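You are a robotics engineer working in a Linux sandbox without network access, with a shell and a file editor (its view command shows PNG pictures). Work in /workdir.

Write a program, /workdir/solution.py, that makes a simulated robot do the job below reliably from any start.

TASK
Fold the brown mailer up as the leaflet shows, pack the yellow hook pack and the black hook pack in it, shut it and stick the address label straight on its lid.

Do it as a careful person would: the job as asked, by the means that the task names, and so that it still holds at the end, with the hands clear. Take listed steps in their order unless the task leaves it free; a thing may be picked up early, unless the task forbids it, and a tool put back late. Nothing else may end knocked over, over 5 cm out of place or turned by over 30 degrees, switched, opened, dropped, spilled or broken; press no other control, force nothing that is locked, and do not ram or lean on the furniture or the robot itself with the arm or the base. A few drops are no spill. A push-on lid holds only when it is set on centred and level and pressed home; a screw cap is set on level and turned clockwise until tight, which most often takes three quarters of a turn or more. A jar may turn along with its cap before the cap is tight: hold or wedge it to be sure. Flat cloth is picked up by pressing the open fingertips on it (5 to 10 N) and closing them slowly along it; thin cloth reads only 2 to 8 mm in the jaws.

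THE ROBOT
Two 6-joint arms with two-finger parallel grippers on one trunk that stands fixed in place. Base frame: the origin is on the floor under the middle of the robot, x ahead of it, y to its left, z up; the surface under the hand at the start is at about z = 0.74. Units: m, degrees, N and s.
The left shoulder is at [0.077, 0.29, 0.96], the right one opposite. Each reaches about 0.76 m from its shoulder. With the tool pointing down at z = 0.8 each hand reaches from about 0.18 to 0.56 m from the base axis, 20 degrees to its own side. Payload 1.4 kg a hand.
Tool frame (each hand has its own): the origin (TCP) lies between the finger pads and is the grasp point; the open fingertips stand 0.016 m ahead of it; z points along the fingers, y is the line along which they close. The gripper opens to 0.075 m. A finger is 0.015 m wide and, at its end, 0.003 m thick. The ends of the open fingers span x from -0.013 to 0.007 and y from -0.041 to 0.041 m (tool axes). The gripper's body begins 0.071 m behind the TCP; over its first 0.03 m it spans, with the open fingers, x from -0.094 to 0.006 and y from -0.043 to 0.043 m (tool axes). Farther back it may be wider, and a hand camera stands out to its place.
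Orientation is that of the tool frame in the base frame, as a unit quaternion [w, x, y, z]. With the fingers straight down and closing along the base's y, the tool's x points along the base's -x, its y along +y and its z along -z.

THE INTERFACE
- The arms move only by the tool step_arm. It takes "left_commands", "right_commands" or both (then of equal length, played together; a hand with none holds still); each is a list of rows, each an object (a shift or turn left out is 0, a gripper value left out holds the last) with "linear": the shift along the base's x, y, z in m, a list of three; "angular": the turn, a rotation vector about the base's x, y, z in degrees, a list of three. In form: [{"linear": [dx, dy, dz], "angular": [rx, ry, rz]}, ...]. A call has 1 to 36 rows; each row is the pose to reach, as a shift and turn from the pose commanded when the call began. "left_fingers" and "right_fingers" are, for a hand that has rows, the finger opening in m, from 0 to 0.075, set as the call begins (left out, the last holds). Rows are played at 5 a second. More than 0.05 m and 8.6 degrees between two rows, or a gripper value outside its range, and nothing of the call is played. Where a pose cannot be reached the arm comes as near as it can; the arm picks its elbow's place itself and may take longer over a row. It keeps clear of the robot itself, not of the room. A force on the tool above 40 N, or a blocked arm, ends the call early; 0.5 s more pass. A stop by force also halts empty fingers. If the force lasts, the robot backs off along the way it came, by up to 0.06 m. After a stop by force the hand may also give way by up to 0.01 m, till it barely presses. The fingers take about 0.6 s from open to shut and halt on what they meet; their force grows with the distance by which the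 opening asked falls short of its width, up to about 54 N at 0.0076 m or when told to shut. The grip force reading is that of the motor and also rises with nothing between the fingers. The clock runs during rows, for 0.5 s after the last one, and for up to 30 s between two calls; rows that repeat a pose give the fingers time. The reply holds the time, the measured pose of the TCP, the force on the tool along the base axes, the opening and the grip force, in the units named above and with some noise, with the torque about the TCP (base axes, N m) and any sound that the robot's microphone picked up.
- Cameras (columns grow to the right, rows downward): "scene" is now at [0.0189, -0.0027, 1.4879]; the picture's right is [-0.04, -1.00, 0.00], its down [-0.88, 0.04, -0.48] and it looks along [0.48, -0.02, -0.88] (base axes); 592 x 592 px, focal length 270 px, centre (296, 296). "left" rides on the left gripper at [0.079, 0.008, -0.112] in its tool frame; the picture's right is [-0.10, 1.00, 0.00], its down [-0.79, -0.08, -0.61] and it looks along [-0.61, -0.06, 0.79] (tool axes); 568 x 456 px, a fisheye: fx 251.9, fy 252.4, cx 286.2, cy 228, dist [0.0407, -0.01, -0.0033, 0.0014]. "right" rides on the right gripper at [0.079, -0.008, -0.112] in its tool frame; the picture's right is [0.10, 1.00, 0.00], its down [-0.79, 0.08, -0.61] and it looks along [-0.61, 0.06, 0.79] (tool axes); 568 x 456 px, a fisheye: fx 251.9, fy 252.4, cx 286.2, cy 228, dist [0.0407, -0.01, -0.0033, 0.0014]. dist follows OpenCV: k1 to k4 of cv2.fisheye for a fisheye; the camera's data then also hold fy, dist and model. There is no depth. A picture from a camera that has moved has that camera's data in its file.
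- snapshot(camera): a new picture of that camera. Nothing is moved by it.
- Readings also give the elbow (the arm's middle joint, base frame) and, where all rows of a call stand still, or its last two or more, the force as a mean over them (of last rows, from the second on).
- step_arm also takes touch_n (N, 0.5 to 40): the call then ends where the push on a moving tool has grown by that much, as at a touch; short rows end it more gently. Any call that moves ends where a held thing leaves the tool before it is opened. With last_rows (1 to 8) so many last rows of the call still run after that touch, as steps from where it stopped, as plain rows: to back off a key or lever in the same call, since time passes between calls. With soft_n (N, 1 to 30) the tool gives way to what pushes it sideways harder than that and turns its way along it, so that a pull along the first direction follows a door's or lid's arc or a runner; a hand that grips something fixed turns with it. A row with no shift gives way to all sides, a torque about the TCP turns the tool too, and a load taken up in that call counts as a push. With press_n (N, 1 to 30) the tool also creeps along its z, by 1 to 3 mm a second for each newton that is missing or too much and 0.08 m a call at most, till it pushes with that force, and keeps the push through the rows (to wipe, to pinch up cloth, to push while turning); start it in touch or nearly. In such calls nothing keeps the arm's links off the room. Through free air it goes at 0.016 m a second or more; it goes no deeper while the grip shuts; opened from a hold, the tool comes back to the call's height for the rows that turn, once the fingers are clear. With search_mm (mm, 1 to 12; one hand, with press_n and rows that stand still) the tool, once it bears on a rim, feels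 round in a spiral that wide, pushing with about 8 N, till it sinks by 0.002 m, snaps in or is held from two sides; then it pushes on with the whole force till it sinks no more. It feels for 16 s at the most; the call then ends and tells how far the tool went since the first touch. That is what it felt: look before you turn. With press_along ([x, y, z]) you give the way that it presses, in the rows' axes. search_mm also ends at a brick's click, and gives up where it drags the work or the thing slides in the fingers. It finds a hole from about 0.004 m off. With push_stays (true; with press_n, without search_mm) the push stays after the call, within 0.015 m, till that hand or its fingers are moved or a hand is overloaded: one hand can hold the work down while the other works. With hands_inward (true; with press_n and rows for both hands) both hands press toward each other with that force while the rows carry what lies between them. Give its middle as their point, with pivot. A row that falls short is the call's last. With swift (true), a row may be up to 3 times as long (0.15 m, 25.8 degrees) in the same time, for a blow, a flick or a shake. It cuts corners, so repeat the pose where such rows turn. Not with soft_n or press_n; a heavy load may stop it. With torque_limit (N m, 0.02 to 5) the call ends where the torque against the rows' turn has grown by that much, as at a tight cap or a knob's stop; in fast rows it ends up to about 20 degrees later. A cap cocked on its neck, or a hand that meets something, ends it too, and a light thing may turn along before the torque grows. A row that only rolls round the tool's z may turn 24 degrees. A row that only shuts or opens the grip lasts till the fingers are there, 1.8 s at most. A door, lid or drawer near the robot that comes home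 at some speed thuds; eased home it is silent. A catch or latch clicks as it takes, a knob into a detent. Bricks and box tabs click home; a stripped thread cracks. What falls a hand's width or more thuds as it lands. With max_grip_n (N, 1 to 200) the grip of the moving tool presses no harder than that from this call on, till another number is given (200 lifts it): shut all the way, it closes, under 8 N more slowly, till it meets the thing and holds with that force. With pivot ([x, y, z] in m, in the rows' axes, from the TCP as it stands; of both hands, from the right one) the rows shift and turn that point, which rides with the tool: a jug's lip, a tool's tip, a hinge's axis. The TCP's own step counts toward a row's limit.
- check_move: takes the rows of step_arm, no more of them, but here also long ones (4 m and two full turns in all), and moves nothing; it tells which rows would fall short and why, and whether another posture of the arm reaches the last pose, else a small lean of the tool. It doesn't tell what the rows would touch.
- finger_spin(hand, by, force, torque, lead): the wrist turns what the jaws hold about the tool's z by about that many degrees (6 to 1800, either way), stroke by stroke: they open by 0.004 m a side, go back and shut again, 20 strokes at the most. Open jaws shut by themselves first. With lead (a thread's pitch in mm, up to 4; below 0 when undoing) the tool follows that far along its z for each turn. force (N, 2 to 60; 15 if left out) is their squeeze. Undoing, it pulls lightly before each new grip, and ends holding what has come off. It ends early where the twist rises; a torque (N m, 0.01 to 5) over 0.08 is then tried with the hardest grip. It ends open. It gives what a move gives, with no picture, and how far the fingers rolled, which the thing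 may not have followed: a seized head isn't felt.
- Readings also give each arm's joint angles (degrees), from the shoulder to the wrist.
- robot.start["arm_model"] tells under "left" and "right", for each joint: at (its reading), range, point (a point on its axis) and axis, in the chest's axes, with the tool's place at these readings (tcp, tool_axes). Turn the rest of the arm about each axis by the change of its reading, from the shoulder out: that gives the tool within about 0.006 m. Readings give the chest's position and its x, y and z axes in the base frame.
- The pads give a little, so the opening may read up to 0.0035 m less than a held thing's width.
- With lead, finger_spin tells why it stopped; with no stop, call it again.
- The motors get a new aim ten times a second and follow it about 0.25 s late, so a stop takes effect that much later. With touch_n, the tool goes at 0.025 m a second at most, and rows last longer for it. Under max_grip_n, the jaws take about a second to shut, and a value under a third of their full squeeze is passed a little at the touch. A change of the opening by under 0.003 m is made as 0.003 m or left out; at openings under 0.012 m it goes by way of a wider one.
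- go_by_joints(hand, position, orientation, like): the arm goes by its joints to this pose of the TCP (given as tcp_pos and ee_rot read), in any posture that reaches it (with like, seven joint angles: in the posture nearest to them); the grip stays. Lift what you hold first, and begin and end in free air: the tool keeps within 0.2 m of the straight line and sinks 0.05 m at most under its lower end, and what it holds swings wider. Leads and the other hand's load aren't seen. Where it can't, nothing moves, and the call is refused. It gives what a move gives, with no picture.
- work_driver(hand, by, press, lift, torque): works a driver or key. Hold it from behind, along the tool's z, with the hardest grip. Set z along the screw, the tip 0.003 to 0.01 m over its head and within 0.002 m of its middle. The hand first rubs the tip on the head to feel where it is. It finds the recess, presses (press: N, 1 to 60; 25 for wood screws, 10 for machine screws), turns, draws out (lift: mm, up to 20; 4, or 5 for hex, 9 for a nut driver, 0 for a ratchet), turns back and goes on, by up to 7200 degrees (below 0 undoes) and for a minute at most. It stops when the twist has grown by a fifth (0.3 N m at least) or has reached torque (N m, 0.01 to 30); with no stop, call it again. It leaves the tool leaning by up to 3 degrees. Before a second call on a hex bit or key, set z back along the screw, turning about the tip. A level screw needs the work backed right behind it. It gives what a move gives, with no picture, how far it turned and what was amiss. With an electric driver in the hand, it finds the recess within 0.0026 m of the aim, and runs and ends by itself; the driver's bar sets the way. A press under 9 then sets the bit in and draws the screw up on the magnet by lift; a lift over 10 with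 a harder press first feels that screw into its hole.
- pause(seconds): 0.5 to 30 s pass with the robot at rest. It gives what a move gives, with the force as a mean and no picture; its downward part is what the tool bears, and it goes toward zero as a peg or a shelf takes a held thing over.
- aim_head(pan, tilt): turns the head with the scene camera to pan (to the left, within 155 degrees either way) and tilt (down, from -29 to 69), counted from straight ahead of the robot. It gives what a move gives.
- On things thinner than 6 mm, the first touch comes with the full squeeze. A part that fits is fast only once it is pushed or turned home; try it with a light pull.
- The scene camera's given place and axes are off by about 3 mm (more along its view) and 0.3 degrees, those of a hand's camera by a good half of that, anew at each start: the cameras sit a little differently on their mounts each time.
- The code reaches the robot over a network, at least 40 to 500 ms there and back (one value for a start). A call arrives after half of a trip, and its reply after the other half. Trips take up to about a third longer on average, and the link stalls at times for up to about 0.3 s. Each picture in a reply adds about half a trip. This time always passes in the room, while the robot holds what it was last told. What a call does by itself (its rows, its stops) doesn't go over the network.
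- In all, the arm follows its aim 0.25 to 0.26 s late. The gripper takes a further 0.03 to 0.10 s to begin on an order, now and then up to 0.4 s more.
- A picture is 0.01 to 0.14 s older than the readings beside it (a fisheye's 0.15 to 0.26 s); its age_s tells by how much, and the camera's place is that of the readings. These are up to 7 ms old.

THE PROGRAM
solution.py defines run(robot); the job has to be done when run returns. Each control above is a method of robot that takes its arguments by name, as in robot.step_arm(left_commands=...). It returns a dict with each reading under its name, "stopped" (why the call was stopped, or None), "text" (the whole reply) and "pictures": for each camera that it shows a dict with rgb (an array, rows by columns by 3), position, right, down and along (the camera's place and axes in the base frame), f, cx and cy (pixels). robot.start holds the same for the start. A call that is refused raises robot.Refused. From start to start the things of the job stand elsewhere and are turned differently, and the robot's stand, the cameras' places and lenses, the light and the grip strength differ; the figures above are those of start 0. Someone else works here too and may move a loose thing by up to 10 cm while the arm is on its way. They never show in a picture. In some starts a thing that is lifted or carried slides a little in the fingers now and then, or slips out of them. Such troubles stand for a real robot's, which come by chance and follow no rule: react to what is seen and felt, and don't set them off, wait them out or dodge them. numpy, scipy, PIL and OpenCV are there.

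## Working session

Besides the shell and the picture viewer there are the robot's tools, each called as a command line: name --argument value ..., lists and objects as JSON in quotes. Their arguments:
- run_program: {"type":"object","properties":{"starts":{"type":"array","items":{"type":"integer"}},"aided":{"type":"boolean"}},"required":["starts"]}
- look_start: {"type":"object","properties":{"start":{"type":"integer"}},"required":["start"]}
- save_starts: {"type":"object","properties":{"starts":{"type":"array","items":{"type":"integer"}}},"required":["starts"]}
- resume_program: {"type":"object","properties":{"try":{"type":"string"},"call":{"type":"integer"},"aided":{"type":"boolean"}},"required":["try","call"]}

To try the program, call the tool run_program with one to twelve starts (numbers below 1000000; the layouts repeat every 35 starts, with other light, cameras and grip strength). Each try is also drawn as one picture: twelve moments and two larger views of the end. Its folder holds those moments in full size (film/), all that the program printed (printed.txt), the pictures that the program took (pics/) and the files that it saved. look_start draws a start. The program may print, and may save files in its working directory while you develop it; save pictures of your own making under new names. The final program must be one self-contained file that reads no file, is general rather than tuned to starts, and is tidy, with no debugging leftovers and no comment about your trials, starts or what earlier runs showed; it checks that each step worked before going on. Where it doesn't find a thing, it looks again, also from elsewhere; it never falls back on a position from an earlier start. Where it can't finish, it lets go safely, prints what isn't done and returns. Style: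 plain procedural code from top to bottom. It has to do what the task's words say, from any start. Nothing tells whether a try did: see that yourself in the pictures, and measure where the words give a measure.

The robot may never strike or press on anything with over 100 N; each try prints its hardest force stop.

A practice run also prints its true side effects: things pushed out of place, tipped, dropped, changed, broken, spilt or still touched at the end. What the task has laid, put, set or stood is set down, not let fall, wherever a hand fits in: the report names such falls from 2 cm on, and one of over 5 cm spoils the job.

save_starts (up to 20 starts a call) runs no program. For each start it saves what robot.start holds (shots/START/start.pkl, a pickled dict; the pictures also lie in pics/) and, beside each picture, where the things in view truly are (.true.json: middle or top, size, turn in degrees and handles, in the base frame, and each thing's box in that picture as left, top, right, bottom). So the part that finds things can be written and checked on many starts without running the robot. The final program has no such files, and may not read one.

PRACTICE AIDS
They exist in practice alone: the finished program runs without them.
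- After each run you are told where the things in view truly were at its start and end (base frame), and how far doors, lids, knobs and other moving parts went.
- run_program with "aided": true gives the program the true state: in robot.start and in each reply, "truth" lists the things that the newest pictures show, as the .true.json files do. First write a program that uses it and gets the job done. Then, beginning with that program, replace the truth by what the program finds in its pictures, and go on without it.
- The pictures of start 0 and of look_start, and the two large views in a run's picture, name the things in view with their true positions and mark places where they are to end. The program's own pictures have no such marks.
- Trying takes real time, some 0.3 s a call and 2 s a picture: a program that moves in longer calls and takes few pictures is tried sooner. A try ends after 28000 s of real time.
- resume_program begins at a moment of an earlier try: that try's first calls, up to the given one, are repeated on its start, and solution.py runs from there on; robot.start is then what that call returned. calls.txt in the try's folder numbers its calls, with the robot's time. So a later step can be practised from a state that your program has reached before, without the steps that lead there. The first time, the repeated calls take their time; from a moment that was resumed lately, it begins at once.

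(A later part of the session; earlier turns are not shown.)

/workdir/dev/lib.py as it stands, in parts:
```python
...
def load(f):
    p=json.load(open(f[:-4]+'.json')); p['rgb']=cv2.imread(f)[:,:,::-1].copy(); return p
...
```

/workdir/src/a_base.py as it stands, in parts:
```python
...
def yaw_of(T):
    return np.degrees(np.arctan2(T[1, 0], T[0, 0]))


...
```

```bash
cd /workdir; cat src/e_setup.py src/f_model.py src/m_job.py
```

```text
# ---------------------------------------------------------------- getting ready

def ease(hand, T, more=np.zeros((0, 3))):
    """How far a pose keeps from the joints' limits, and the arm from the base plate, from the things on the table, from
    more points and from the table's left end, where a wall may stand; in degrees, or steps of 2 mm. Below 0 it is not to be had."""
    margin = motor_joints(hand, T)[1]
    centres, radii = arm_balls(hand, joints_for(hand, T)[0])
    plate = np.maximum(centres[10:, 0] - PLATE[0], centres[10:, 2] - PLATE[1]) - 0.8 * radii[10:]
    x, y, _ = apply(inv(S["table"]), centres[5:]).T
    wall = np.maximum(S["table size"][1] - 0.1 - y, np.minimum(x + S["table size"][0] - 0.06, S["table size"][1] - y)) - radii[5:]
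    offsets = centres[10:-2, None] - np.vstack([S["obstacles"], more])
    offsets[..., 2] = offsets[..., 2].clip(0)
    things = np.linalg.norm(offsets, axis=2).min(1, initial=1) - radii[10:-2]
    return min(margin, 500 * min(plate.min(), wall.min(), things.min()) + 3)


def on_table_by(points):
    """How far the points all keep inside the table's edges."""
    return np.min(S["table size"] - np.abs(apply(inv(S["table"]), points)[..., :2]))


SIGHT_POSTURES = ((0, 0.04, 0.13, 0, 0, 0), (-0.08, 0.1, 0.08, -30, -25, 0), (-0.04, -0.05, 0.07, 70, 0, -25), (0.08, 0, 0.07, 90, -10, 20),
                  (0.1, 0.06, 0.08, 0, -30, 20), (0.06, 0.1, 0.07, -80, -10, -20), (-0.06, 0.06, 0.06, -60, 10, 20), (0, 0.06, 0.1, 20, 10, -15))


def calibrate_arm(hand, count):
    """Sights the flat blank with a hand's camera from one posture after the other, till it has so many sights."""
    s, blank, sights = SIDE[hand], S["box"], S["sights"][hand]
    reach = blank[:3, 3] - (0.06, 0.3 * s, TABLE)
    centre = blank[:3, 3] - unit(reach) * max(0, np.linalg.norm(reach) - 0.46)
    toward = np.degrees(np.arctan2(reach[1], reach[0]))
    for dx, dy, height, yaw, pitch, lean in np.roll(SIGHT_POSTURES, -len(sights), 0):
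        R = rz(toward) @ ry(pitch) @ rx(s * lean) @ rz(s * yaw) @ DOWN
        T = pose(R, centre + vec(dx, s * dy, height))
        if len(sights) < count and ease(hand, T) > 3:
            move({hand: swing(hand, S["aim"][hand], T)}, speed=0.2, rest=1)
            if not sights:
                balance_hand_camera(hand)
            sight_blank(hand, blank)
    require(len(sights) > count / 2, f"the {hand} hand's camera did not find the blank")


DRAG_SPOTS = np.c_[vec((0, 125), (88, 110), (170, 0), (88, -110), (0, -125), (-88, -110), (-90, 0), (-88, 110)) / 1000, [CARD] * 8]


def drag(goal):
    """Presses a fingertip of each hand on the blank, far apart, and slides it toward the goal pose, turning it by
    50 degrees at most. Where both hands do not reach it, the nearer one draws it closer."""
    start, twist = S["box"], yaw_of(inv(S["box"]) @ goal)
    goal = goal @ pose(rz(np.clip(twist, -50, 50) - twist))
    heading = rz(np.degrees(np.arctan2(start[1, 3], start[0, 3])))
    ends = lambda poses: [raised(T, height) for T in (poses[0], poses[-1]) for height in (0, 0.07)]

    def way(hand, spot):
        tips = [apply(between(start, goal, f), spot) for f in np.linspace(0, 1, 7)]
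        ways = [[pose(R, tip - R @ TIP) for tip in tips] for R in (
            heading @ ry(-pitch) @ rx(-SIDE[hand] * lean) @ DOWN for lean, pitch in ((20, 10), (20, -10), (30, 25), (45, 35), (15, 40)))]
        return easiest(hand, ends, ways)

    def merit(ways):
        tips = np.array([[apply(T, TIP) for T in poses] for poses in ways.values()])
        apart = ((tips[0] - tips[-1]) @ heading)[:, 1].min()
        return min(8, 500 * on_table_by(tips) - 4, 200 * apart - 20, *(ease(h, T) for h in ways for T in ends(ways[h]))) + 10 * apart

    ways = max(({"left": way("left", a), "right": way("right", b)} for a, b in zip(DRAG_SPOTS, np.roll(DRAG_SPOTS, 4, 0))), key=merit)
    if merit(ways) < 0:
        nearer = "left" if start[1, 3] > 0 else "right"
        ways = {nearer: way(nearer, (0, 0, CARD))}
    for hand in ways:
        if len(S["sights"][hand]) < 3:
            calibrate_arm(hand, 3)
            park(hand)
    paths, down = {}, vec(0, 0, -7)
    for hand, poses in ways.items():
        hop(hand, raised(poses[0], 0.025), 0.07, 0)
        pulls = [down + 4 * (B - A)[:3, 3] / (distance(A, B) + 0.0003) for A, B in zip(poses, poses[1:])]
        paths[hand] = [poses[0], (poses[0], down), *zip(poses[1:], pulls), (poses[-1], down), poses[-1], raised(poses[-1], 0.07)]
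    move(paths, speed=0.08)
    park(*ways)


def locate_blank():
    """Finds the flat blank, with the hands parked, turning the head if need be; gives the picture."""
    for pan, tilt in ((None, None), (20, 55), (-15, 55), (0, 62)):
        if pan is not None:
            S["reply"] = S["robot"].aim_head(pan=pan, tilt=tilt)
        picture = without_arms(look("scene"), S["reply"])
        blank = find_blank(picture)
        if blank is not None:
            S["box"] = blank
            return picture
    raise Failed("the flat mailer was not found")


def find_obstacles(picture):
    """Notes points on top of all that stands or lies on the table, but for the blank."""
    xs, ys = [np.arange(0.03 - size, size - 0.03, 0.005) for size in S["table size"]]
    rgb = plan_view(picture, S["table"], xs, ys)
    free = (is_table(rgb) > 0.9) & (rgb.sum(-1) > 0.5 * S["table colour"].sum())
    taken = cv2.morphologyEx((~free * is_seen(rgb)).astype(np.uint8), cv2.MORPH_OPEN, np.ones((3, 3)))
    i, j = np.nonzero(taken[::2, ::2])
    points = apply(S["table"], np.c_[xs[2 * i], ys[2 * j], 0 * i + FEEDER_TOP + 0.005])
    for pack in (find_pack(colour, picture) for colour in PACK_VOTES):
        if pack is not None:
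            points[np.linalg.norm((points - pack[:3, 3])[:, :2], axis=1) < 0.07, 2] = TABLE + PACK[:, 2].max()
    S["obstacles"] = points[(depths(OUTLINE, apply(inv(S["box"]), points)) < -0.012) & (points[:, 0] > PLATE[0] + 0.05)]


def depths(polygon, points):
    """How far the points lie inside a polygon."""
    polygon = polygon.astype(np.float32)
    return np.array([cv2.pointPolygonTest(polygon, (x, y), True) for x, y, _ in points.tolist()])


def survey():
    """Finds the blank, the table and what stands on it."""
    S.update({"angles": dict.fromkeys(PANELS, 0.0), "table": on_table(0.5, 0.15, 0), "table size": vec(0.4, 0.65)})
    park(*HANDS)
    balance_scene_camera()
    picture = locate_blank()
    calibrate_head(picture, S["box"])
    S["table colour"] = table_colour(picture)
    find_table(picture)
    park(*HANDS)
    picture = locate_blank()
    find_table(picture)
    find_obstacles(picture)


# The room that the blank and the fingers need, and the points of the floor that have to stay on the table. Then, for each
# stage of the job, the hands' most awkward poses: hand, fingertips in mm, lean, pitch and roll.
ROOM = vec((-135, 165), (-65, 240), (65, 240), (230, 145), (292, 80), (292, -80), (230, -145), (65, -240), (-65, -240), (-135, -165)) / 1000
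FEET = vec((-0.055, 0.09, 0), (-0.055, -0.09, 0), (-0.04, -0.135, 0))
FRONT_POSES = [("left", (-32, 88, -65), 19, -5, -2), ("left", (48, 40, 93), 40, 0, 0), ("right", (-90, -97, 26), 42, 0, 0),
               ("right", (-70, -102, 38), 42, -40, 0)]
TAKING_POSES = [("right", (-70, -36, 31), 33, 24, 90)]
LID_POSES = [("left", (27, 83, 110), 75, 76, 5), ("left", (45, 89, 112), 72, 75, 10), ("left", (164, 89, 55), 66, 4, 8)]
BACK_POSES = [("left", (-127, 101, -8), 22, -7, 45), ("left", (155, 150, 51), 62, 20, 0), ("left", (83, 150, 90), 62, 0, 0),
              ("right", (-53, -202, -65), 31, -9, 93), ("right", (-12, -172, 3), 42, 0, 90)]
SIDE_POSES = [("left", (-75, 122, 44), 50, 15, 90), ("left", (-30, 235, 27), 35, 15, 0), ("left", (-4, 100, -15), -2, 42, 4),
              ("left", (60, 130, 33), 49, 50, 92), ("left", (89, 150, 79), 62, 0, 0), ("right", (89, -150, 79), 62, 0, 0), ("right", (104, -150, 71), 62, 10, 0)]
PACKING_POSES = [("left", (-30, 31, 103), -7, 41, 6), ("left", (5, -31, 73), 7, 41, -6), ("left", (5, 31, 63), -7, 41, 6)]
CLOSING_POSES = [("left", (32, -20, 80), 22, 0, 90), ("right", (-54, -20, 84), -12, 55, 90), ("right", (56, -49, 233), 35, 0, 90),
                 ("right", (83, -105, 115), 62, 0, 0), ("right", (83, 10, 54), 62, 0, 0), ("left", (71, 146, 144), 60, 0, 90)]


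def mirrored(poses):
    return [(other(hand), (u, -v, z), *slant) for hand, (u, v, z), *slant in poses]


def choose_place(poses, depth=0.15, feet=FEET):
    """The mailer's pose at which the hands reach these poses most easily, while the room around it, up to this depth behind
    its middle, is free and its feet are on the table; also how bad that pose still is."""
    room = np.minimum(ROOM, (depth, 1))
    poses = [(hand, inv(S["box"]) @ slanted(hand, vec(*tip) / 1000, *slant)) for hand, tip, *slant in poses]

    def badness(x):
        box = on_table(x[0] / 100, x[1] / 100, 2 * x[2])
        shortfalls = np.array([ease(hand, box @ T) for hand, T in poses])
        intrusion = depths(room, apply(inv(box), S["obstacles"])).clip(0)
        return (np.sum(np.exp(np.minimum(-shortfalls / 5, 1)) + (-shortfalls).clip(5) - 5) + (intrusion.max(initial=0) / 0.012) ** 2
                + np.sum((intrusion / 0.04) ** 2) + (min(0, on_table_by(apply(box, feet))) / 0.003) ** 2 + (x[2] / 25) ** 2
                + 0.3 * distance(box, S["box"]))

    fits = [minimize(badness, x, method="Nelder-Mead", options=dict(initial_simplex=x + 2 * np.eye(4, 3), xatol=0.2, fatol=0.02))
            for x in (vec(37, 1, 2), vec(37, 12, 6))]
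    best = min(fits, key=lambda fit: fit.fun)
    return on_table(best.x[0] / 100, best.x[1] / 100, 2 * best.x[2]), best.fun


def lifting_place(hand):
    """The place at which a hand best lifts the front wall by the ear on its side."""
    poses = FRONT_POSES if hand == "right" else mirrored(FRONT_POSES)
    return choose_place(poses + TAKING_POSES, 0.3, np.vstack([FEET, (-0.095, SIDE[hand] * 0.15, 0)]))


def make_ready():
    """Slides the blank to where the arms can work on it, and calibrates them on it there."""
    places = {hand: lifting_place(hand) for hand in HANDS}
    S["ear hand"] = min(HANDS, key=lambda hand: places[hand][1] + 0.05 * SIDE[hand])
    goal = places[S["ear hand"]][0]
    for drags_left in range(6, -1, -1):
        if distance(S["box"], goal) < 0.012 and angle_between(S["box"], goal) < 5:
            break
        require(drags_left, "the blank could not be slid to its place")
        drag(goal)
        locate_blank()
    for hand in HANDS:
        calibrate_arm(hand, 8)
        park(hand)
    before = S["box"]
    locate_blank()
    if distance(before, S["box"]) > 0.004 or angle_between(before, S["box"]) > 1.5:
        S.update(sights={h: [] for h in HANDS}, error={h: np.zeros(20) for h in HANDS})
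        raise Failed("the blank has been moved")


# ---------------------------------------------------------------- the mailer's panels

def make_panels():
    """For each panel: its parent, its crease (x out along the flat panel, z up) and its corners in the flat blank."""
    panels = {}

    def add(name, parent, origin, heading, outline):
        crease = pose(rz(heading), (origin[0] / 1000, origin[1] / 1000, CARD / 2))
        panels[name] = parent, crease, np.array([(x / 1000, y / 1000, z) for x, y in outline for z in (0, CARD)])

    def both(half):
        return half + [(x, -y) for x, y in half[::-1]]

    add("floor", None, (0, 0), 0, both([(-56.5, 88), (56.5, 88)]))
    add("front", "floor", (-56.5, 0), 180, both([(-117.5, 85), (-56.5, 85)]))
    add("back", "floor", (56.5, 0), 0, both([(56.5, 85), (117.5, 85)]))
    add("lid", "back", (117.5, 0), 0, both([(117.5, 77), (227.5, 77)]))
    add("flap", "lid", (227.5, 0), 0, both([(227.5, 73), (267, 73), (278, 69), (282, 58)]))
    ear = [(60, 85), (60, 138), (101, 138), (116, 116), (116, 85)]
    for hand, s in SIDE.items():
        for name, parent, y, outline in (
                ("front ear", "front", 85, [(-x, y) for x, y in ear]), ("back ear", "back", 85, ear),
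                ("wing", "lid", 77, [(119, 77), (119, 83), (130, 102), (145, 114), (168, 128), (201, 128), (219.5, 77)]),
                ("outer", "floor", 88.2, [(-57.5, 88.2), (-57.5, 149.3), (57.5, 149.3), (57.5, 88.2)]),
                ("top", hand + " outer", 149.3, [(-52.5, 149.3), (-52.5, 156.1), (52.5, 156.1), (52.5, 149.3)]),
                ("inner", hand + " top", 156.1, [(-52.5, 156.1), (-49.5, 216), (49.5, 216), (52.5, 156.1)])):
            add(f"{hand} {name}", parent, (0, s * y), s * 90, [(x, s * y) for x, y in outline])
    return panels


PANELS = make_panels()
UNCREASE = {name: inv(crease) for name, (_, crease, _) in PANELS.items()}


def placings(changes=None):
    """For each panel the transform from the flat blank to the folded mailer, with these changes to the known angles."""
    angles, out = {**S["angles"], **(changes or {})}, {None: np.eye(4)}
    for name, (parent, crease, _) in PANELS.items():
        out[name] = out[parent] @ crease @ pose(ry(-angles[name])) @ UNCREASE[name] if angles[name] else out[parent]
    return out


def crease_frame(name, angle=0.0):
    """The frame of a panel at this angle, in the mailer's frame: x from its crease outward, z the way it folds."""
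    return placings()[PANELS[name][0]] @ PANELS[name][1] @ pose(ry(-angle))


def on_arc(name, angle, radius, along=0.0, behind=0.0):
    """The point, in the mailer's frame, that lies behind a panel's middle plane when its crease is at this angle."""
    return apply(crease_frame(name, angle), (radius, along, -behind))


def mailer_edges():
    """Points along the edges of all panels."""
    placed = placings()
    return np.vstack([apply(S["box"] @ placed[name], np.linspace(corners, np.roll(corners, 2, 0), 4).reshape(-1, 3)[1::2])
                      for name, (_, _, corners) in PANELS.items()])


def track(*names, also=None, cameras=(), within=0):
    """Measures anew where the mailer stands, and the angles of the named creases, which may also be these others.
    within: how far (mm) it may have been moved. Gives how well the pictures agree."""
    pictures = [look(camera) for camera in ("scene", *cameras)]

    def solids_of(x):
        box, placed = nudged(S["box"], x), placings({n: S["angles"][n] + a for n, a in zip(names, x[3:])})
        return [apply(box @ placed[n], corners) for n, (_, _, corners) in PANELS.items()]

    for reach in (within, 0, 0):
        folds = [np.zeros(len(names))] + ([[also[n] - S["angles"][n] if n in also else 0 for n in names]] if also else [])
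        steps = range(-reach, reach + 1, 24)
        starts = [np.r_[u, v, yaw, fold] for u, v, yaw, fold in itertools.product(steps, steps, range(-reach // 3, reach // 3 + 1, 10), folds)]
        points = np.vstack([solid for fold in folds for solid in solids_of(np.r_[0, 0, 0, fold])])
        centre = (points.min(0) + points.max(0)) / 2
        radius = np.linalg.norm(points - centre, axis=1).max() + 0.05 + reach / 1000
        x, agreement = fit_solids(pictures, card_vote, centre, radius, solids_of, vec(10, 10, 4, *[12] * len(names)), starts)
        S["box"] = nudged(S["box"], x)
        S["angles"].update({n: S["angles"][n] + a for n, a in zip(names, x[3:])})
        if not reach and np.hypot(x[0], x[1]) < 25 and agreement > 0.7:
            break
    return agreement


def find_mailer():
    """Finds the mailer again after a step has failed, also where it has been moved."""
    park(*HANDS)
    if S["angles"]["front"] < 10:
        locate_blank()
    require(track("front", "back", "lid", within=120) > 0.6, "the mailer was not found again")


# ---------------------------------------------------------------- the job

def keep_trying(step, *args):
    """Does a step; where it fails, clears the hands, finds the mailer again and starts the step anew."""
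    for attempt in range(4):
        try:
            if attempt:
                clear_hands()
            if attempt and step is not survey:
                find_mailer()
            return step(*args)
        except (Failed, S["robot"].Refused) as trouble:
            print(f"Setback: {trouble}.")
    raise Failed


def clear_hands():
    """Sets down a pack that is carried, lets go of the mailer and takes both hands up."""
    S.pop("hold", None)
    for hand in HANDS:
        for _ in range(3):
            try:
                if hand == "left" and "carried" in S and opening(hand) > 0.04:
                    hop(hand, raised(S["carried"], 0.004), 0.1)
                S.pop("carried", None)
                move({hand: S["aim"][hand]})
                grip({hand: min(0.075, opening(hand) + 0.02)}, max_grip_n=200)
                clear = backed(S["aim"][hand], 0.05)
                if clear[2, 3] < TABLE + 0.3 and joints_for(hand, clear)[1] > 0:
                    move({hand: clear})
                move({hand: at_least(S["aim"][hand], 0.1)})
                park(hand)
                break
            except (Failed, S["robot"].Refused) as trouble:
                print(f"While clearing the {hand} hand: {trouble}.")


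def fold_front_wall():
    if S["angles"]["front"] < 10:
        make_ready()
        lift_front_wall(S["ear hand"])
    if S["angles"]["front"] < 42:
        raise_front_wall(S["ear hand"])


def fold_back_wall():
    fold_front_wall()
    if S["angles"]["back"] < 32:
        lift_lid(choose_place(LID_POSES + TAKING_POSES, 0.28)[0])
    raise_back_wall()


def run(robot):
    steps = [("survey the table", survey), ("fold the front wall", fold_front_wall), ("fold the back wall", fold_back_wall),
             ("fold the left side", fold_side, "left"), ("fold the right side", fold_side, "right"), ("press the sides home", press_sides),
             ("pack the yellow hook pack", put_in_pack, "yellow"), ("pack the black hook pack", put_in_pack, "black"),
             ("fold the left wing", fold_wing, "left"), ("fold the right wing", fold_wing, "right"), ("fold the tuck flap", fold_flap),
             ("shut the lid", shut_lid), ("stick the label on", stick_label)]
    begin(robot)
    try:
        while steps:
            keep_trying(*steps[0][1:])
            steps.pop(0)
    except Failed:
        print(f"Giving up. Not done: {', '.join(step[0] for step in steps)}.")
    clear_hands()
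```

```bash
cd /workdir; cat dev/build.py dev/harness.py dev/sum.sh dev/lg.sh dev/x1.py; ls runs | tail -12
```

```text
import sys,glob,pickle,base64,zlib
# build.py [final] [ck=FILE] [until=STAGE] [tries=N] [x=dev/extra.py]
o=dict(a.split('=') if '=' in a else (a,1) for a in sys.argv[1:])
src=''.join(open(f).read() for f in sorted(glob.glob('/workdir/src/[a-y]_*.py')))
if 'final' not in o:
    st=''
    if 'ck' in o:
        f,=glob.glob(o['ck']); raw=open(f,'rb').read()
        if '/st_' in f: raw=pickle.dumps((int(f[-7:-4]),o['from'],pickle.loads(raw)))
        st=base64.b64encode(zlib.compress(raw)).decode(); print('resume at call',*pickle.loads(raw)[:2])
    src+=open('/workdir/dev/harness.py').read()+f"\n_STATE={st!r}\n_UNTIL={o.get('until')!r}\n_FROM={o.get('from')!r}\n_TRIES={int(o.get('tries',9))}\n"+(open(o['x']).read() if 'x' in o else '')
open('/workdir/solution.py','w').write(src); compile(src,'s','exec')


import pickle as _pk, base64 as _b64, zlib as _zl, traceback as _tb, time as _time
np.set_printoptions(precision=1, suppress=True, linewidth=200)
_LOG = open('log.txt', 'w')
def log(*a): print(*a, file=_LOG, flush=True)
SHORT = {'front wall': 'F', 'back wall': 'B', 'lid': 'Lid', 'tuck flap': 'T', 'left front ear': 'lfe', 'right front ear': 'rfe', 'left back ear': 'lbe', 'right back ear': 'rbe',
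         'left outer wall': 'lo', 'left wall top': 'lt', 'left inner wall': 'li', 'right outer wall': 'ro', 'right wall top': 'rt', 'right inner wall': 'ri', 'left lid wing': 'lw', 'right lid wing': 'rw'}
LONG={'F':'front','B':'back','Lid':'lid','T':'flap',**{a[0]+k:f'{a} {n}' for a in HANDS for k,n in dict(fe='front ear',be='back ear',o='outer',t='top',i='inner',w='wing').items()}}
def truth():
    d = {'packs': []}
    for t in S['robot'].last or []:
        if t['name'] == 'brown mailer': d['box'] = t
        elif t['name'][13:] in SHORT: d[SHORT[t['name'][13:]]] = t['now']
        elif t['name'] == 'address label': d['label'] = t
        elif t['name'] == 'hook pack': d['packs'].append(t)
    return d
def true_box():
    b = truth().get('box'); return b and on_table(b['centre'][0], b['centre'][1], b['yaw'] + 90)
def angles_text():
    d = truth(); return ' '.join(f"{k}={d[k]:.0f}" for k in SHORT.values() if k in d and abs(d[k]) > 0.6)
def box_text():
    B = true_box()
    if B is None or 'box' not in S: return ''
    E = inv(S['box']) @ B
    return 'box%+.0f,%+.0f,%+.0f' % (E[0, 3] * 1000, E[1, 3] * 1000, yaw_of(E)) + (' t%s' % truth()['box']['tilt'] if truth()['box']['tilt'] else '')
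def stack():
    skip = ('g', 'play', 'move', 'work', 'run', 'keep_trying', '<module>', 'stack', 'wrapped', '_run', '<listcomp>', '<lambda>', 'look')
    fr = [f for f in _tb.extract_stack() if f.filename == stack.__code__.co_filename and f.name not in skip]
    return '>'.join(f.name for f in fr[-2:])
class _Count:
    def __init__(s, r, n): s._r = r; s.n = n; s.start = r.start; s.Refused = r.Refused; s.last = r.start.get('truth'); s.t = 0; s.was = {}
    def __getattr__(s, k):
        f = getattr(s._r, k)
        def g(*a, **kw):
            out = f(*a, **kw); s.n += 1
            s.last = out.get('truth'); s.t = out.get('time', s.t)
            line = f'{s.n} {stack()}'
            if k == 'snapshot':
                line += ' PIC ' + kw['camera']; _pk.dump(_state(), open(f'st_{s.n:03d}.pkl', 'wb'))
            elif k == 'step_arm' and 'box' in S:
                old = S['reply']; S['reply'] = out
                for h in HANDS:
                    if h + '_commands' in kw:
                        tip, aim = apply(inv(S['box']) @ tool(h), TIP) * 1000, apply(inv(S['box']) @ S['aim'][h], TIP) * 1000
                        F = S['box'][:3, :3].T @ out[h + '_ft_force']
                        line += ' %s(%.0f,%.0f,%.0f)' % (h[0].upper(), *aim) + 'd(%.0f,%.0f,%.0f)' % tuple(tip - aim) + 'F(%.0f,%.0f,%.0f)' % tuple(F) + 'w%.1f' % (out[h + '_gripper_width'] * 1000)
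                S['reply'] = old
                d = truth(); ch = [f"{k}={d[k]:.0f}" for k in SHORT.values() if k in d and abs(d[k] - s.was.get(k, 0)) > 2]
                s.was.update({c.split('=')[0]: float(c.split('=')[1]) for c in ch})
                line += ' | ' + ' '.join(ch) + ' ' + box_text()
            extra = [l for l in out.get('text', '').split('\n') if any(w in l for w in ('stopped', 'reach', 'leant', 'sound', 'click', 'heard', 'clear', 'left the', 'thud', 'slid'))]
            if extra and k != 'check_move': line += ' !! ' + ' | '.join(extra)[:200]
            log(line)
            return out
        return g
def _state():
    d = {k: v for k, v in S.items() if k != 'robot'}
    d['reply'] = {k: v for k, v in d['reply'].items() if k != 'pictures'}
    d['_truth'] = S['robot'].last
    return d
def checkpoint(name):
    _pk.dump((S['robot'].n, name, _state()), open(f"ck_{S['robot'].n:03d}_{name}.pkl", 'wb'))
_begin, _keep, _track = begin, keep_trying, track
_SKIP = []
def begin(robot):
    if _STATE:
        n, name, d = _pk.loads(_zl.decompress(_b64.b64decode(_STATE))); S.update(d); S['robot'] = _Count(robot, n); _SKIP.append(name); S['robot'].last = d['_truth']
    else: _begin(_Count(robot, 0))
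class _Stop(BaseException): pass
def keep_trying(step, *args):
    name = '_'.join((step.__name__,) + args)
    if _SKIP and name != (_FROM or _SKIP[0]): return
    _SKIP.clear()
    if name == _UNTIL: checkpoint(name); raise _Stop
    checkpoint(name); log('=====', name, 't=%.0f' % S['robot'].t, angles_text())
    def wrapped(*a):
        try: return step(*a)
        except Exception as e:
            log('FAILED', repr(e), angles_text()); print(f"[{S['robot'].n}] {name}", angles_text()); wrapped.n += 1
            if wrapped.n >= _TRIES or not isinstance(e, (Failed, S['robot'].Refused)): print(repr(e) if isinstance(e, Failed) else _tb.format_exc()[-700:]); look('scene'); raise _Stop
            raise
    wrapped.n = 0
    return _keep(survey if step is survey else wrapped, *args)
def track(*names, **kw):
    out = _track(*names, **kw); d = truth()
    log('   track %.2f' % out, box_text(), *['%s %.0f/%.0f' % (n, S['angles'][n], d.get([k for k in LONG if LONG[k] == n][0], -999)) for n in names], 'at', S['box'][:2, 3] * 1000, '%.0f' % yaw_of(S['box']))
    return out
_run = run
def run(robot):
    try: _run(robot)
    except _Stop: pass
    log('===== end t=%.0f cpu=%.0f' % (S['robot'].t, _time.process_time()), angles_text()); print('calls', S['robot'].n, 't=%.0f' % S['robot'].t, angles_text())
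#!/bin/bash
# sum.sh RUN : stages, failures and stops of all starts of a run
for d in /workdir/runs/$1_start*; do echo "== $(basename $d) $(tail -1 $d/log.txt | cut -c7-140)"; grep "^=====\|^FAILED\|!!.*\(stopped\|reach\|thud\|slid\)" $d/log.txt | grep -v "held thing" | awk '/^=====/{s=$2;next}{print "  ["s"] "$0}' | sed 's/[LR](.*| //; s/, approached as far as the arm can//; s/; the commanded.*//' | cut -c1-${2:-190} | head -${3:-8}; done
#!/bin/bash
# lg.sh RUN FROM [N] [WIDTH] : log lines from the first match of FROM; the second hand is dropped where it only holds
sed -n "/$2/,\$p" /workdir/runs/$1/log.txt | grep -v "PIC\|calibrate_arm\|park\|step_aside\|let_go" | sed 's/fold_[a-z_]*>//; s/; the commanded pose.*//' | python3 -c "
import sys,re
last={}
for l in sys.stdin:
    m=re.findall(r' ([LR])(\([^)]*\))(d\([^)]*\)F\([^)]*\)w[\d.]+)',l)
    for h,a,r in m:
        if len(m)==2 and h in last and max(abs(x-y) for x,y in zip(eval(a),last[h]))<2 and '!!' not in l: l=l.replace(' '+h+a+r,'')
        last[h]=eval(a)
    print(l.rstrip())
" | head -${3:-40} | cut -c1-${4:-210}
def fold_side(hand):
    track(); roll_side(hand,30); pressing = astride(hand, z=0.017)
    for w,f in ((0.014,7),(0.018,7),(0.014,12)):
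        work(hand, [(pressing, (0, 0, -f))], fingers={hand:w}, rest=4); log(angles_text())
        grip({hand: 0}, 5); log(angles_text())
    raise _Stop
094_start5
094_start7
094_start9
095_start2
096_start2
097_start1
097_start2
097_start3
097_start5
097_start7
097_start9
098_start3
```

```bash
cd /workdir; dev/lg.sh 098_start3 "=====" 60 200 | grep -v "^time\|^left_\|^right_"; dev/sum.sh 097 170 6
```

```text
===== fold_side_left t=0 F=90 B=80 lfe=82 rfe=25 rbe=-6 lo=11 lt=8 li=7 ro=1 rt=1
   track 0.82 box-1,-3,-1 at [435.1 110.5] 6
147 roll_side L(-20,148,90)d(-2,2,-3)F(-1,-0,3)w0.0 R(-64,-37,33)d(7,-0,6)F(-2,-2,9)w2.5 | F=89 B=80 lfe=86 rfe=25 lbe=84 lo=47 lt=9 li=8 lw=12 box-0,-4,-2
148 roll_side L(-8,70,56)d(0,1,2)F(2,3,2)w60.1 | lfe=90 lbe=91 lo=90 lt=51 li=34 box-0,-4,-2
149 roll_side L(5,74,44)d(-3,-1,1)F(2,0,2)w46.2 | lt=71 li=52 box-0,-4,-2
150 roll_side L(16,74,31)d(-3,1,-2)F(-1,0,3)w29.2 | li=84 box-0,-4,-2
151 roll_side L(36,78,24)d(-4,-3,-3)F(-3,1,3)w27.3 | li=90 box-0,-4,-2
152 roll_side L(36,85,24)d(-3,-2,-2)F(-1,0,-0)w11.1 R(-64,-37,33)d(10,1,8)F(0,-1,1)w2.5 | lt=69 li=109 box-0,-4,-2 !! stopped in row 2 (left hand): the held thing left the tool
153 roll_side |  box-0,-4,-2
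154 roll_side>grip L(36,85,24)d(-3,-1,-2)F(1,-2,1)w8.8 | B=82 li=112 box-0,-3,-2
155 fold_side L(36,85,17)d(1,-5,7)F(-5,2,19)w13.9 | li=106 box-0,-3,-2
F=90 B=82 lfe=90 rfe=25 lbe=90 lo=90 lt=70 li=106 ro=1 rt=1 lw=12
156 grip L(36,85,17)d(1,-5,7)F(-5,3,20)w9.7 | li=110 box-0,-4,-2
F=90 B=82 lfe=91 rfe=25 lbe=90 lo=90 lt=69 li=110 ro=1 rt=1 lw=12
157 fold_side |  box-0,-3,-2
F=90 B=82 lfe=90 rfe=25 lbe=90 lo=90 lt=70 li=109 ro=1 rt=1 lw=12
158 grip L(36,85,17)d(2,-4,7)F(-4,2,17)w8.6 | lt=76 li=105 box+1,-4,-2
F=89 B=83 lfe=90 rfe=25 lbe=90 lo=90 lt=76 li=105 ro=1 rt=1 lw=12
159 fold_side L(36,85,17)d(4,-7,8)F(-1,-1,19)w13.4 R(-64,-37,33)d(8,0,5)F(-2,-3,11)w2.5 | B=88 lt=82 li=97 box+1,-4,-2 !! heard: click, click
F=89 B=88 lfe=90 rfe=25 lbe=90 lo=90 lt=82 li=97 ro=1 rt=1 lw=12
160 grip L(36,85,17)d(3,-6,7)F(-2,0,20)w9.0 | lt=85 box+1,-4,-2
F=89 B=88 lfe=90 rfe=25 lbe=90 lo=90 lt=85 li=95 ro=1 rt=1 lw=12
===== end t=331 cpu=1 F=89 B=88 lfe=90 rfe=25 lbe=90 lo=90 lt=85 li=95 ro=1 rt=1 lw=12
== 097_start1 end t=359 cpu=16 
  [fold_side_left] FAILED Failed('the left side wall did not roll over') F=83 B=72 lfe=89 rfe=25 lbe=89 lo=89 lt=31 li=108 rt=1 lw=62
== 097_start2 end t=1031 cpu=27 lt=82
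  [fold_side_right] FAILED Failed('the right side wall did not roll over') F=89 B=91 lfe=90 rfe=84 rbe=92 lo=90 lt=79 li=100 rw=-1
  [fold_side_right] 237 right_back_wall>go stopped in row 16 (left hand): the arm was blocked
  [fold_side_right] FAILED Failed('a move was cut short: stopped in row 16 (left hand): the arm was blocked
  [fold_side_right] 242 clear_hands>park stopped in row 2 (left hand): the arm was blocked (forearm on something outside)
  [fold_side_right] 247 clear_hands>park stopped in row 2 (left hand): the arm was blocked (forearm on something outside)
  [fold_side_right] 252 clear_hands>park stopped in row 2 (left hand): the arm was blocked (forearm on something outside)
== 097_start3 end t=712 cpu=24 F=87 B=86 lfe=90 rfe=66 lbe=90 rbe=88 lo=90 lt=84 li=95 ro=1 rw=135
  [fold_front_wall] 17 drag>calibrate_arm  box-2,-3,+0 !! right hand out of reach: row 8 (row 8: the arm would meet the robot's body; short by 0.004 m and 1.0 degrees)
  [fold_side_left] FAILED Failed('the tabs of the left side wall did not click home') lfe=90 rfe=25 lbe=90 rbe=-6 lo=90 lt=66 li=68 rt=1 lw=10 rw=1
  [fold_side_right] FAILED Failed('the right side wall did not roll over') F=91 lfe=90 rfe=96 rbe=95 lo=90 lt=79 li=100 ro=-3 rt=153 ri=10 rw=1
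  [fold_side_right] FAILED Failed('the right side wall did not roll over') F=91 B=88 lfe=90 rfe=96 rbe=94 lo=90 lt=79 li=100 ro=1 rt=91 ri=1
  [fold_side_right] FAILED Failed('the right side wall did not roll over') F=87 B=86 lfe=90 rfe=66 lbe=90 rbe=88 lo=90 lt=84 li=95 ro=1 rw=135
== 097_start5 end t=449 cpu=17 T=1 lfe=83 lbe=83 lo=50 lt=38 li=66 lw=12
  [fold_side_left] 151 fold_side>lock_side  box+3,-6,-1 t1 !! stopped in row 4 (left hand): the arm was blocked
  [fold_side_left] FAILED Failed('a move was cut short: stopped in row 4 (left hand): the arm was blocked
  [fold_side_left] FAILED Failed('the left side wall did not roll over') F=84 B=73 lfe=89 rfe=25 lbe=89 lo=89 lt=35 li=108 rt=1 lw=12
== 097_start7 end t=727 cpu=26 F=90 B=89 Lid=-2 T=1 lfe=90 lbe=90 lo=90 lt=84 li=95 lw=6 rw=1
  [fold_side_left] FAILED Failed('the tabs of the left side wall did not click home') lfe=90 rfe=25 rbe=-10 lo=90 lt=74 li=105 rt=1 lw=13 rw=1
  [put_in_pack_black] FAILED Failed('the black pack was not caught') F=90 B=89 Lid=-5 T=1 lfe=90 lbe=90 rbe=90 lo=90 lt=84 li=95 lw=1
  [put_in_pack_black] FAILED Failed('the black pack is no longer where it was') F=90 B=89 Lid=-2 T=1 lfe=90 lbe=90 lo=90 lt=84 li=95 lw=6 rw=1
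  [put_in_pack_black] FAILED Failed('the black pack is no longer where it was') F=90 B=89 Lid=-2 T=1 lfe=90 lbe=90 lo=90 lt=84 li=95 lw=6 rw=1
== 097_start9 end t=539 cpu=18 li=59 lw=34
  [fold_side_left] FAILED Failed('the left side wall did not roll over') F=84 B=67 lfe=89 rfe=25 lbe=89 lo=89 lt=25 li=107 rt=1 lw=46
  [fold_side_left] FAILED Failed('the left side wall did not roll over') F=89 B=86 Lid=-1 lfe=87 rfe=26 lbe=120 lo=65 lt=62 li=54 ro=1 lw=39
```

```bash
cd /workdir; grep -n "leant" runs/097_start*/log.txt | cut -c1-330 | head -20; ls runs/097_start2 | head -30
```

```text
runs/097_start2/log.txt:258:237 right_back_wall>go L(104,150,71)d(5,-12,19)F(-1,-0,0)w0.0 |  box+6,+1,+0 !! the left forearm leant on something, up to 11 N | stopped in row 16 (left hand): the arm was blocked; the commanded pose is now the measured one
runs/097_start2/log.txt:262:240 clear_hands L(101,179,119)d(-9,-33,-8)F(3,-9,-5)w20.0 |  box+6,+1,+0 !! the left forearm leant on something, up to 34 N
runs/097_start2/log.txt:263:241 clear_hands L(101,179,119)d(-9,-33,-8)F(4,-9,-3)w20.0 |  box+6,+1,+0 !! the left forearm leant on something, up to 35 N
runs/097_start2/log.txt:264:242 clear_hands>park L(-48,217,440)d(137,-76,-330)F(-0,-2,0)w20.0 |  box+5,+1,+0 !! the left forearm leant on something, up to 40 N | stopped in row 2 (left hand): the arm was blocked (forearm on something outside); the commanded pose is now the measured one
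runs/097_start2/log.txt:265:243 clear_hands L(89,141,110)d(0,-0,-0)F(-0,-1,0)w20.0 |  box+5,+1,+0 !! the left forearm leant on something, up to 4 N
runs/097_start2/log.txt:266:244 clear_hands>grip L(89,141,110)d(0,0,-0)F(-0,-1,0)w40.0 |  box+5,+1,+0 !! the left forearm leant on something, up to 5 N
runs/097_start2/log.txt:267:245 clear_hands L(86,182,138)d(-7,-31,-0)F(-3,-12,-0)w40.0 |  box+5,+0,+0 !! the left forearm leant on something, up to 41 N
runs/097_start2/log.txt:268:246 clear_hands L(86,182,138)d(-7,-31,-0)F(-2,-12,-0)w40.0 |  box+5,+0,+0 !! the left forearm leant on something, up to 43 N
runs/097_start2/log.txt:269:247 clear_hands>park L(-48,217,440)d(126,-72,-304)F(-4,-4,-0)w40.0 |  box+5,+1,+0 !! the left forearm leant on something, up to 46 N | stopped in row 2 (left hand): the arm was blocked (forearm on something outside); the commanded pose is now the measured one
runs/097_start2/log.txt:270:248 clear_hands L(77,145,136)d(0,-0,0)F(-1,-1,-1)w40.0 |  box+5,+1,+0 !! the left forearm leant on something, up to 5 N
runs/097_start2/log.txt:271:249 clear_hands>grip L(77,145,136)d(0,-0,0)F(-1,-3,0)w60.1 |  box+5,+1,+0 !! the left forearm leant on something, up to 5 N
runs/097_start2/log.txt:272:250 clear_hands L(78,186,164)d(-2,-30,8)F(-8,-14,1)w60.1 |  box+5,+0,+0 !! the left forearm leant on something, up to 40 N
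runs/097_start2/log.txt:273:251 clear_hands L(78,186,164)d(-2,-30,8)F(-5,-12,1)w60.1 |  box+5,+0,+0 !! the left forearm leant on something, up to 42 N
runs/097_start2/log.txt:274:252 clear_hands>park L(-48,217,440)d(123,-67,-266)F(-1,-2,-0)w60.1 |  box+5,+1,+0 !! the left forearm leant on something, up to 44 N | stopped in row 2 (left hand): the arm was blocked (forearm on something outside); the commanded pose is now the measured one
runs/097_start2/log.txt:275:253 clear_hands R(36,-85,17)d(31,23,42)F(-2,-1,-1)w9.0 |  box+41,+24,+0 t9 !! the left forearm leant on something, up to 5 N
runs/097_start2/log.txt:276:254 clear_hands>grip R(36,-85,17)d(33,24,45)F(1,-0,-1)w29.0 | ri=101 box+49,+17,-5 !! the left forearm leant on something, up to 6 N
runs/097_start2/log.txt:277:255 clear_hands R(-3,-85,48)d(40,31,59)F(3,3,-1)w29.0 |  box+49,+17,-5 !! the left forearm leant on something, up to 7 N
runs/097_start2/log.txt:278:256 clear_hands R(-3,-85,100)d(40,30,59)F(1,-0,-3)w29.0 |  box+49,+17,-5 !! the left forearm leant on something, up to 6 N
runs/097_start2/log.txt:279:257 clear_hands>park R(-137,-417,440)d(44,30,59)F(0,2,-5)w29.0 |  box+49,+17,-5 !! the left forearm leant on something, up to 8 N
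runs/097_start2/log.txt:280:258 find_mailer>park L(-48,217,440)d(113,-57,-242)F(6,1,0)w60.1 R(-137,-417,440)d(45,30,59)F(-0,1,0)w29.0 |  box+49,+17,-5 !! the left forearm leant on something, up to 13 N | stopped in row 4 (left hand): the arm was blocked; the commanded pose is now the measured one
calls.txt
ck_000_survey.pkl
ck_005_fold_front_wall.pkl
ck_077_fold_back_wall.pkl
ck_121_fold_side_left.pkl
ck_165_fold_side_right.pkl
ck_304_press_sides.pkl
ck_312_put_in_pack_yellow.pkl
ck_328_put_in_pack_black.pkl
ck_344_fold_wing_left.pkl
ck_369_fold_wing_right.pkl
ck_394_fold_flap.pkl
ck_415_shut_lid.pkl
ck_448_stick_label.pkl
film
film.png
log.txt
pics
printed.txt
solution.py
st_002.pkl
st_003.pkl
st_005.pkl
st_007.pkl
st_008.pkl
st_010.pkl
st_012.pkl
st_015.pkl
st_016.pkl
st_018.pkl
```

```bash
cd /workdir; python3 - <<'E'
import json,glob,pickle
for s in range(35):
    fs=glob.glob(f'shots/{s}/pics/*scene*.true.json')
    if not fs: continue
    t=json.load(open(fs[0]))
    t=t if isinstance(t,list) else t.get('things',t)
    o=[(x['name'],[round(v,3) for v in x.get('centre',x.get('top',[]))],x.get('yaw'),x.get('handles')) for x in t if 'mailer' not in x['name'] and 'pack' not in x['name'] and 'label' not in x['name'] and 'leaflet' not in x['name']]
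    print(s,o if o else '',end='; ' if not o else '\n')
E
ls runs/097_start2/film | head -20; sed -n 1,95p src/d_blank.py | grep -n "def find_table" -A 28
```

```text
0 ; 1 ; 2 ; 3 ; 4 ; 5 ; 6 ; 7 ; 8 ; 9 ; 10 ; 11 [('door lever', [0.139, 0.514, 1.021], None, [[0.108, 0.436, 1.022]])]
12 ; 13 [('door lever', [0.139, 0.514, 1.021], None, [[0.108, 0.436, 1.022]])]
14 ; 15 ; 16 ; 17 ; 18 ; 19 [('door lever', [0.239, 0.514, 1.021], None, [[0.208, 0.436, 1.022]])]
20 ; 21 ; 22 ; 23 ; 24 ; 25 ; 26 ; 27 ; 28 ; 29 ; 30 ; 31 ; 32 ; 33 ; 34 ; 00_0s.png
01_76s.png
02_162s.png
03_322s.png
04_467s.png
05_592s.png
06_697s.png
07_754s.png
08_822s.png
09_907s.png
10_956s.png
11_1031s.png
```

View /workdir/runs/097_start2/film.png

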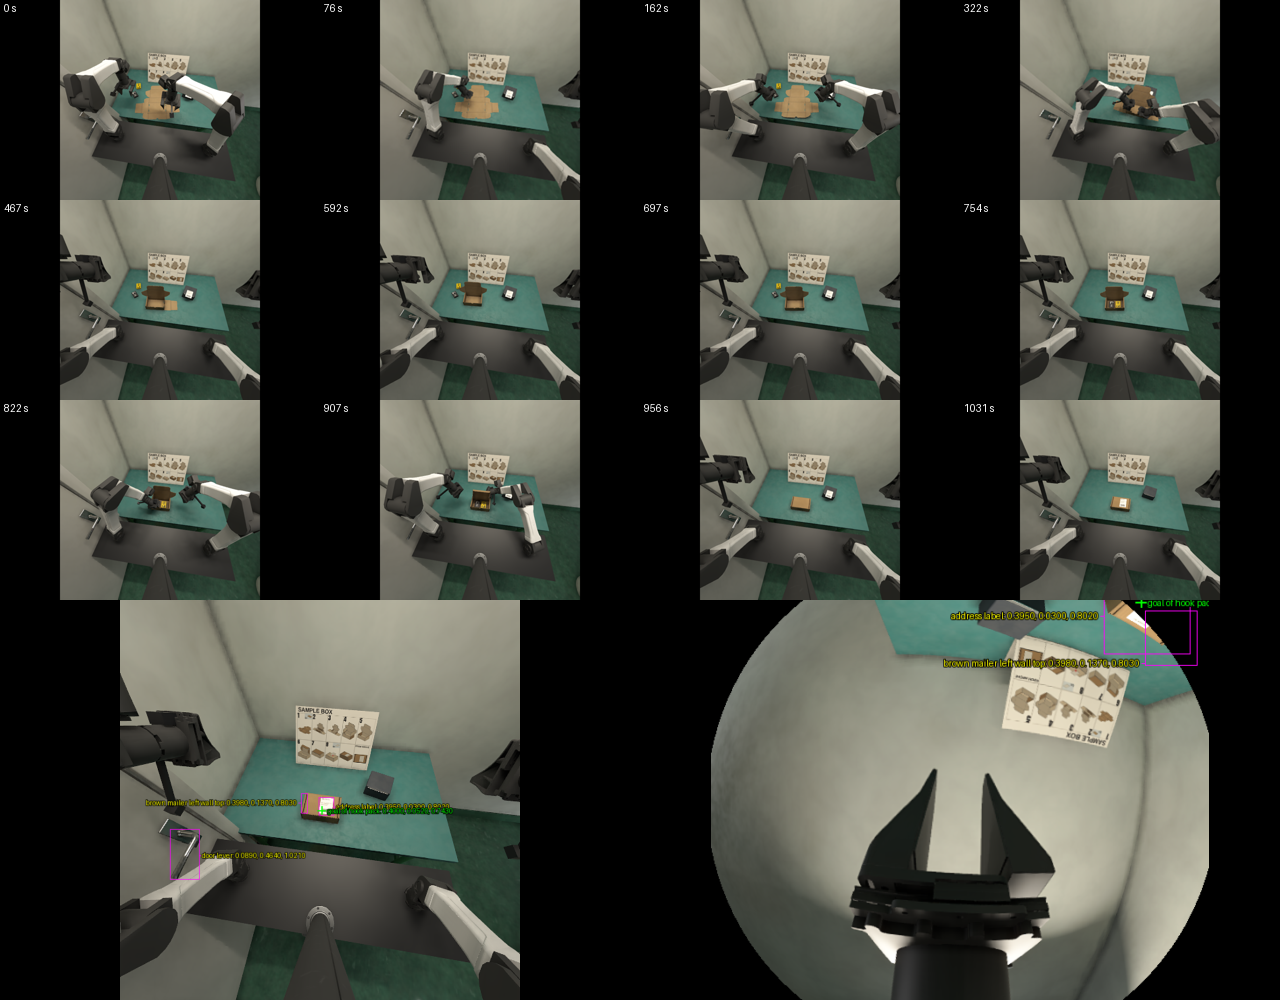

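```bash
cd /workdir; cat dev/lib.py | head -30; python3 - <<'E'
import glob,pickle,numpy as np
exec(''.join(open(f).read() for f in sorted(glob.glob('/workdir/src/[a-y]_*.py'))))
np.set_printoptions(precision=3,suppress=True)
for s in (1,2,3,5,7,9):
    n,name,d=pickle.load(open(glob.glob(f'runs/097_start{s}/ck_*fold_side_left.pkl')[0],'rb'))
    print(s,'table',d['table'][:2,3],'%.0f'%yaw_of(d['table']),d['table size'],'left end',d['table'][1,3]+d['table size'][1],'front',d['table'][0,3]-d['table size'][0],'box',d['box'][:2,3])
E
grep -n "^ *23[5-9]\|^ *24[0-2]" runs/097_start2/calls.txt | cut -c1-250; grep -h "lever" runs/09*_start*/printed.txt | head; grep -n "def find_table" -A 22 src/*.py
```

```text
import sys,glob,pickle,time,json
exec(''.join(open(f).read() for f in sorted(glob.glob('/workdir/src/[a-y]_*.py'))))
np.set_printoptions(precision=1, suppress=True, linewidth=200)
def load(f):
    p=json.load(open(f[:-4]+'.json')); p['rgb']=cv2.imread(f)[:,:,::-1].copy(); return p
class Fake:
    def __init__(s,n): s.start=pickle.load(open(f'/workdir/shots/{n}/start.pkl','rb')); s.pic=s.start['pictures']
    def snapshot(s,camera): return {'pictures':s.pic}
def fake(n):
    S.clear(); r=Fake(n); begin(r); balance_scene_camera(); S['table']=on_table(0.5,0.15,0); S['table size']=vec(.4,.65); S['angles']={n:0. for n in PANELS}; return r
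def montage(ims,n,w=None,out='/workdir/dev/m.png'):
    ims=[np.clip(i,0,255).astype(np.uint8)[:,:,::-1] for i in ims]
    if w: ims=[cv2.resize(i,(w,w*ims[0].shape[0]//ims[0].shape[1]),interpolation=cv2.INTER_AREA) for i in ims]
    while len(ims)%n: ims.append(np.zeros_like(ims[0]))
    cv2.imwrite(out,np.vstack([np.hstack(ims[i:i+n]) for i in range(0,len(ims),n)]))
def overlay(picture,solids,centre,radius,text=''):
    rgb,pixels=gaze(picture,centre,radius); im=(255*(np.clip(rgb,0,255)/255)**0.7).astype(np.uint8).copy()
    m=silhouette(solids,pixels,rgb.shape[:2]); im[(cv2.dilate(m,np.ones((3,3)))-m)>0]=(255,0,0)
    cv2.putText(im,text,(4,16),0,0.5,(255,255,0),1); return im
def box_solids():
    pl=placings(); return [apply(S['box']@pl[n],c) for n,(_,_,c) in PANELS.items()]

class Replay:
    def __init__(s,run,n):
        s.run=run; k=sorted(glob.glob(f'/workdir/runs/{run}/st_*.pkl')).index(f'/workdir/runs/{run}/st_{n:03d}.pkl')
        num=lambda f:int(f.split('/')[-1].split('_')[0]); L=sorted(glob.glob(f'/workdir/runs/{run}/pics/*.png'),key=num); s.f=L[len(L)-len(glob.glob(f'/workdir/runs/{run}/st_*.pkl')):][k]
    def snapshot(s,camera): return {'pictures':{camera:load(s.f)}}
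def state(run,n):
    """S as it was when picture n of a run was taken; look() then gives that picture."""
    S.clear(); S.update(pickle.load(open(f'/workdir/runs/{run}/st_{n:03d}.pkl','rb'))); S['robot']=Replay(run,n)
1 table [ 0.655 -0.02 ] -0 [0.32  0.545] left end 0.525 front 0.335 box [ 0.426 -0.038]
2 table [ 0.558 -0.015] -0 [0.323 0.545] left end 0.53 front 0.2350000000000001 box [0.384 0.037]
3 table [0.605 0.085] -0 [0.32  0.545] left end 0.6299997711181641 front 0.2850000381469726 box [0.38  0.065]
5 table [0.554 0.088] 0 [0.323 0.547] left end 0.634083023071289 front 0.23110542297363285 box [0.379 0.055]
7 table [ 0.555 -0.01 ] -0 [0.325 0.545] left end 0.535 front 0.22999999999999993 box [0.379 0.023]
9 table [ 0.649 -0.017] -0 [0.323 0.546] left end 0.5288746643066407 front 0.32621902465820307 box [0.394 0.043]
235:235 540.2 s step_arm
236:236 542.6 s step_arm
237:237 546.7 s step_arm
238:238 547.7 s step_arm
239:239 549.6 s step_arm
240:240 550.9 s step_arm
241:241 551.9 s step_arm
242:242 553.1 s step_arm
src/g_things.py:16:def find_table(picture):
src/g_things.py-17-    """Finds the table top's middle and turn, with x leading away from the robot, and half its depth and width."""
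src/g_things.py-18-    cell, top = 0.005, S["table colour"]
src/g_things.py-19-    xs, ys = np.arange(-0.3, 1.5, cell), np.arange(-0.9, 1.3, cell)
src/g_things.py-20-    rgb = plan_view(picture, on_table(0, 0, 0), xs, ys)
src/g_things.py-21-    mask = (np.abs(rgb / (rgb.sum(-1, keepdims=True) + 1) - top / top.sum()).max(-1) < 0.025) & (rgb.sum(-1) > 0.62 * top.sum())
src/g_things.py-22-    _, parts, stats, _ = cv2.connectedComponentsWithStats(cv2.morphologyEx(mask.astype(np.uint8), cv2.MORPH_OPEN, np.ones((7, 7))))
src/g_things.py-23-    cells = np.argwhere((parts > 0) & (stats[parts, 4] * cell ** 2 > 0.01))
src/g_things.py-24-    require(len(cells), "the table is not in sight")
src/g_things.py-25-    (i, j), size, yaw = cv2.minAreaRect(cells)
src/g_things.py-26-    x, y, yaw = xs[0] + i * cell, ys[0] + j * cell, yaw + 90 * (size[0] > size[1])
src/g_things.py-27-    S["table"] = on_table(x, y, yaw + 180 * (rz(yaw)[:2, 0] @ (x, y) < 0))
src/g_things.py-28-    S["table size"] = np.sort(size) * cell / 2
src/g_things.py-29-
src/g_things.py-30-
src/g_things.py-31-def is_dark(rgb):
src/g_things.py-32-    table = rgb[is_table(rgb) > 0.9]
src/g_things.py-33-    level = np.median(table.sum(-1)) if len(table) > 100 else 280
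src/g_things.py-34-    return (1 - is_table(rgb)) * ramp(rgb.sum(-1) / level, 0.8, 0.6), level
src/g_things.py-35-
src/g_things.py-36-
src/g_things.py-37-def white_vote(rgb):
src/g_things.py-38-    """1 on white paper, also between the bars of its print, and -1 elsewhere."""
```

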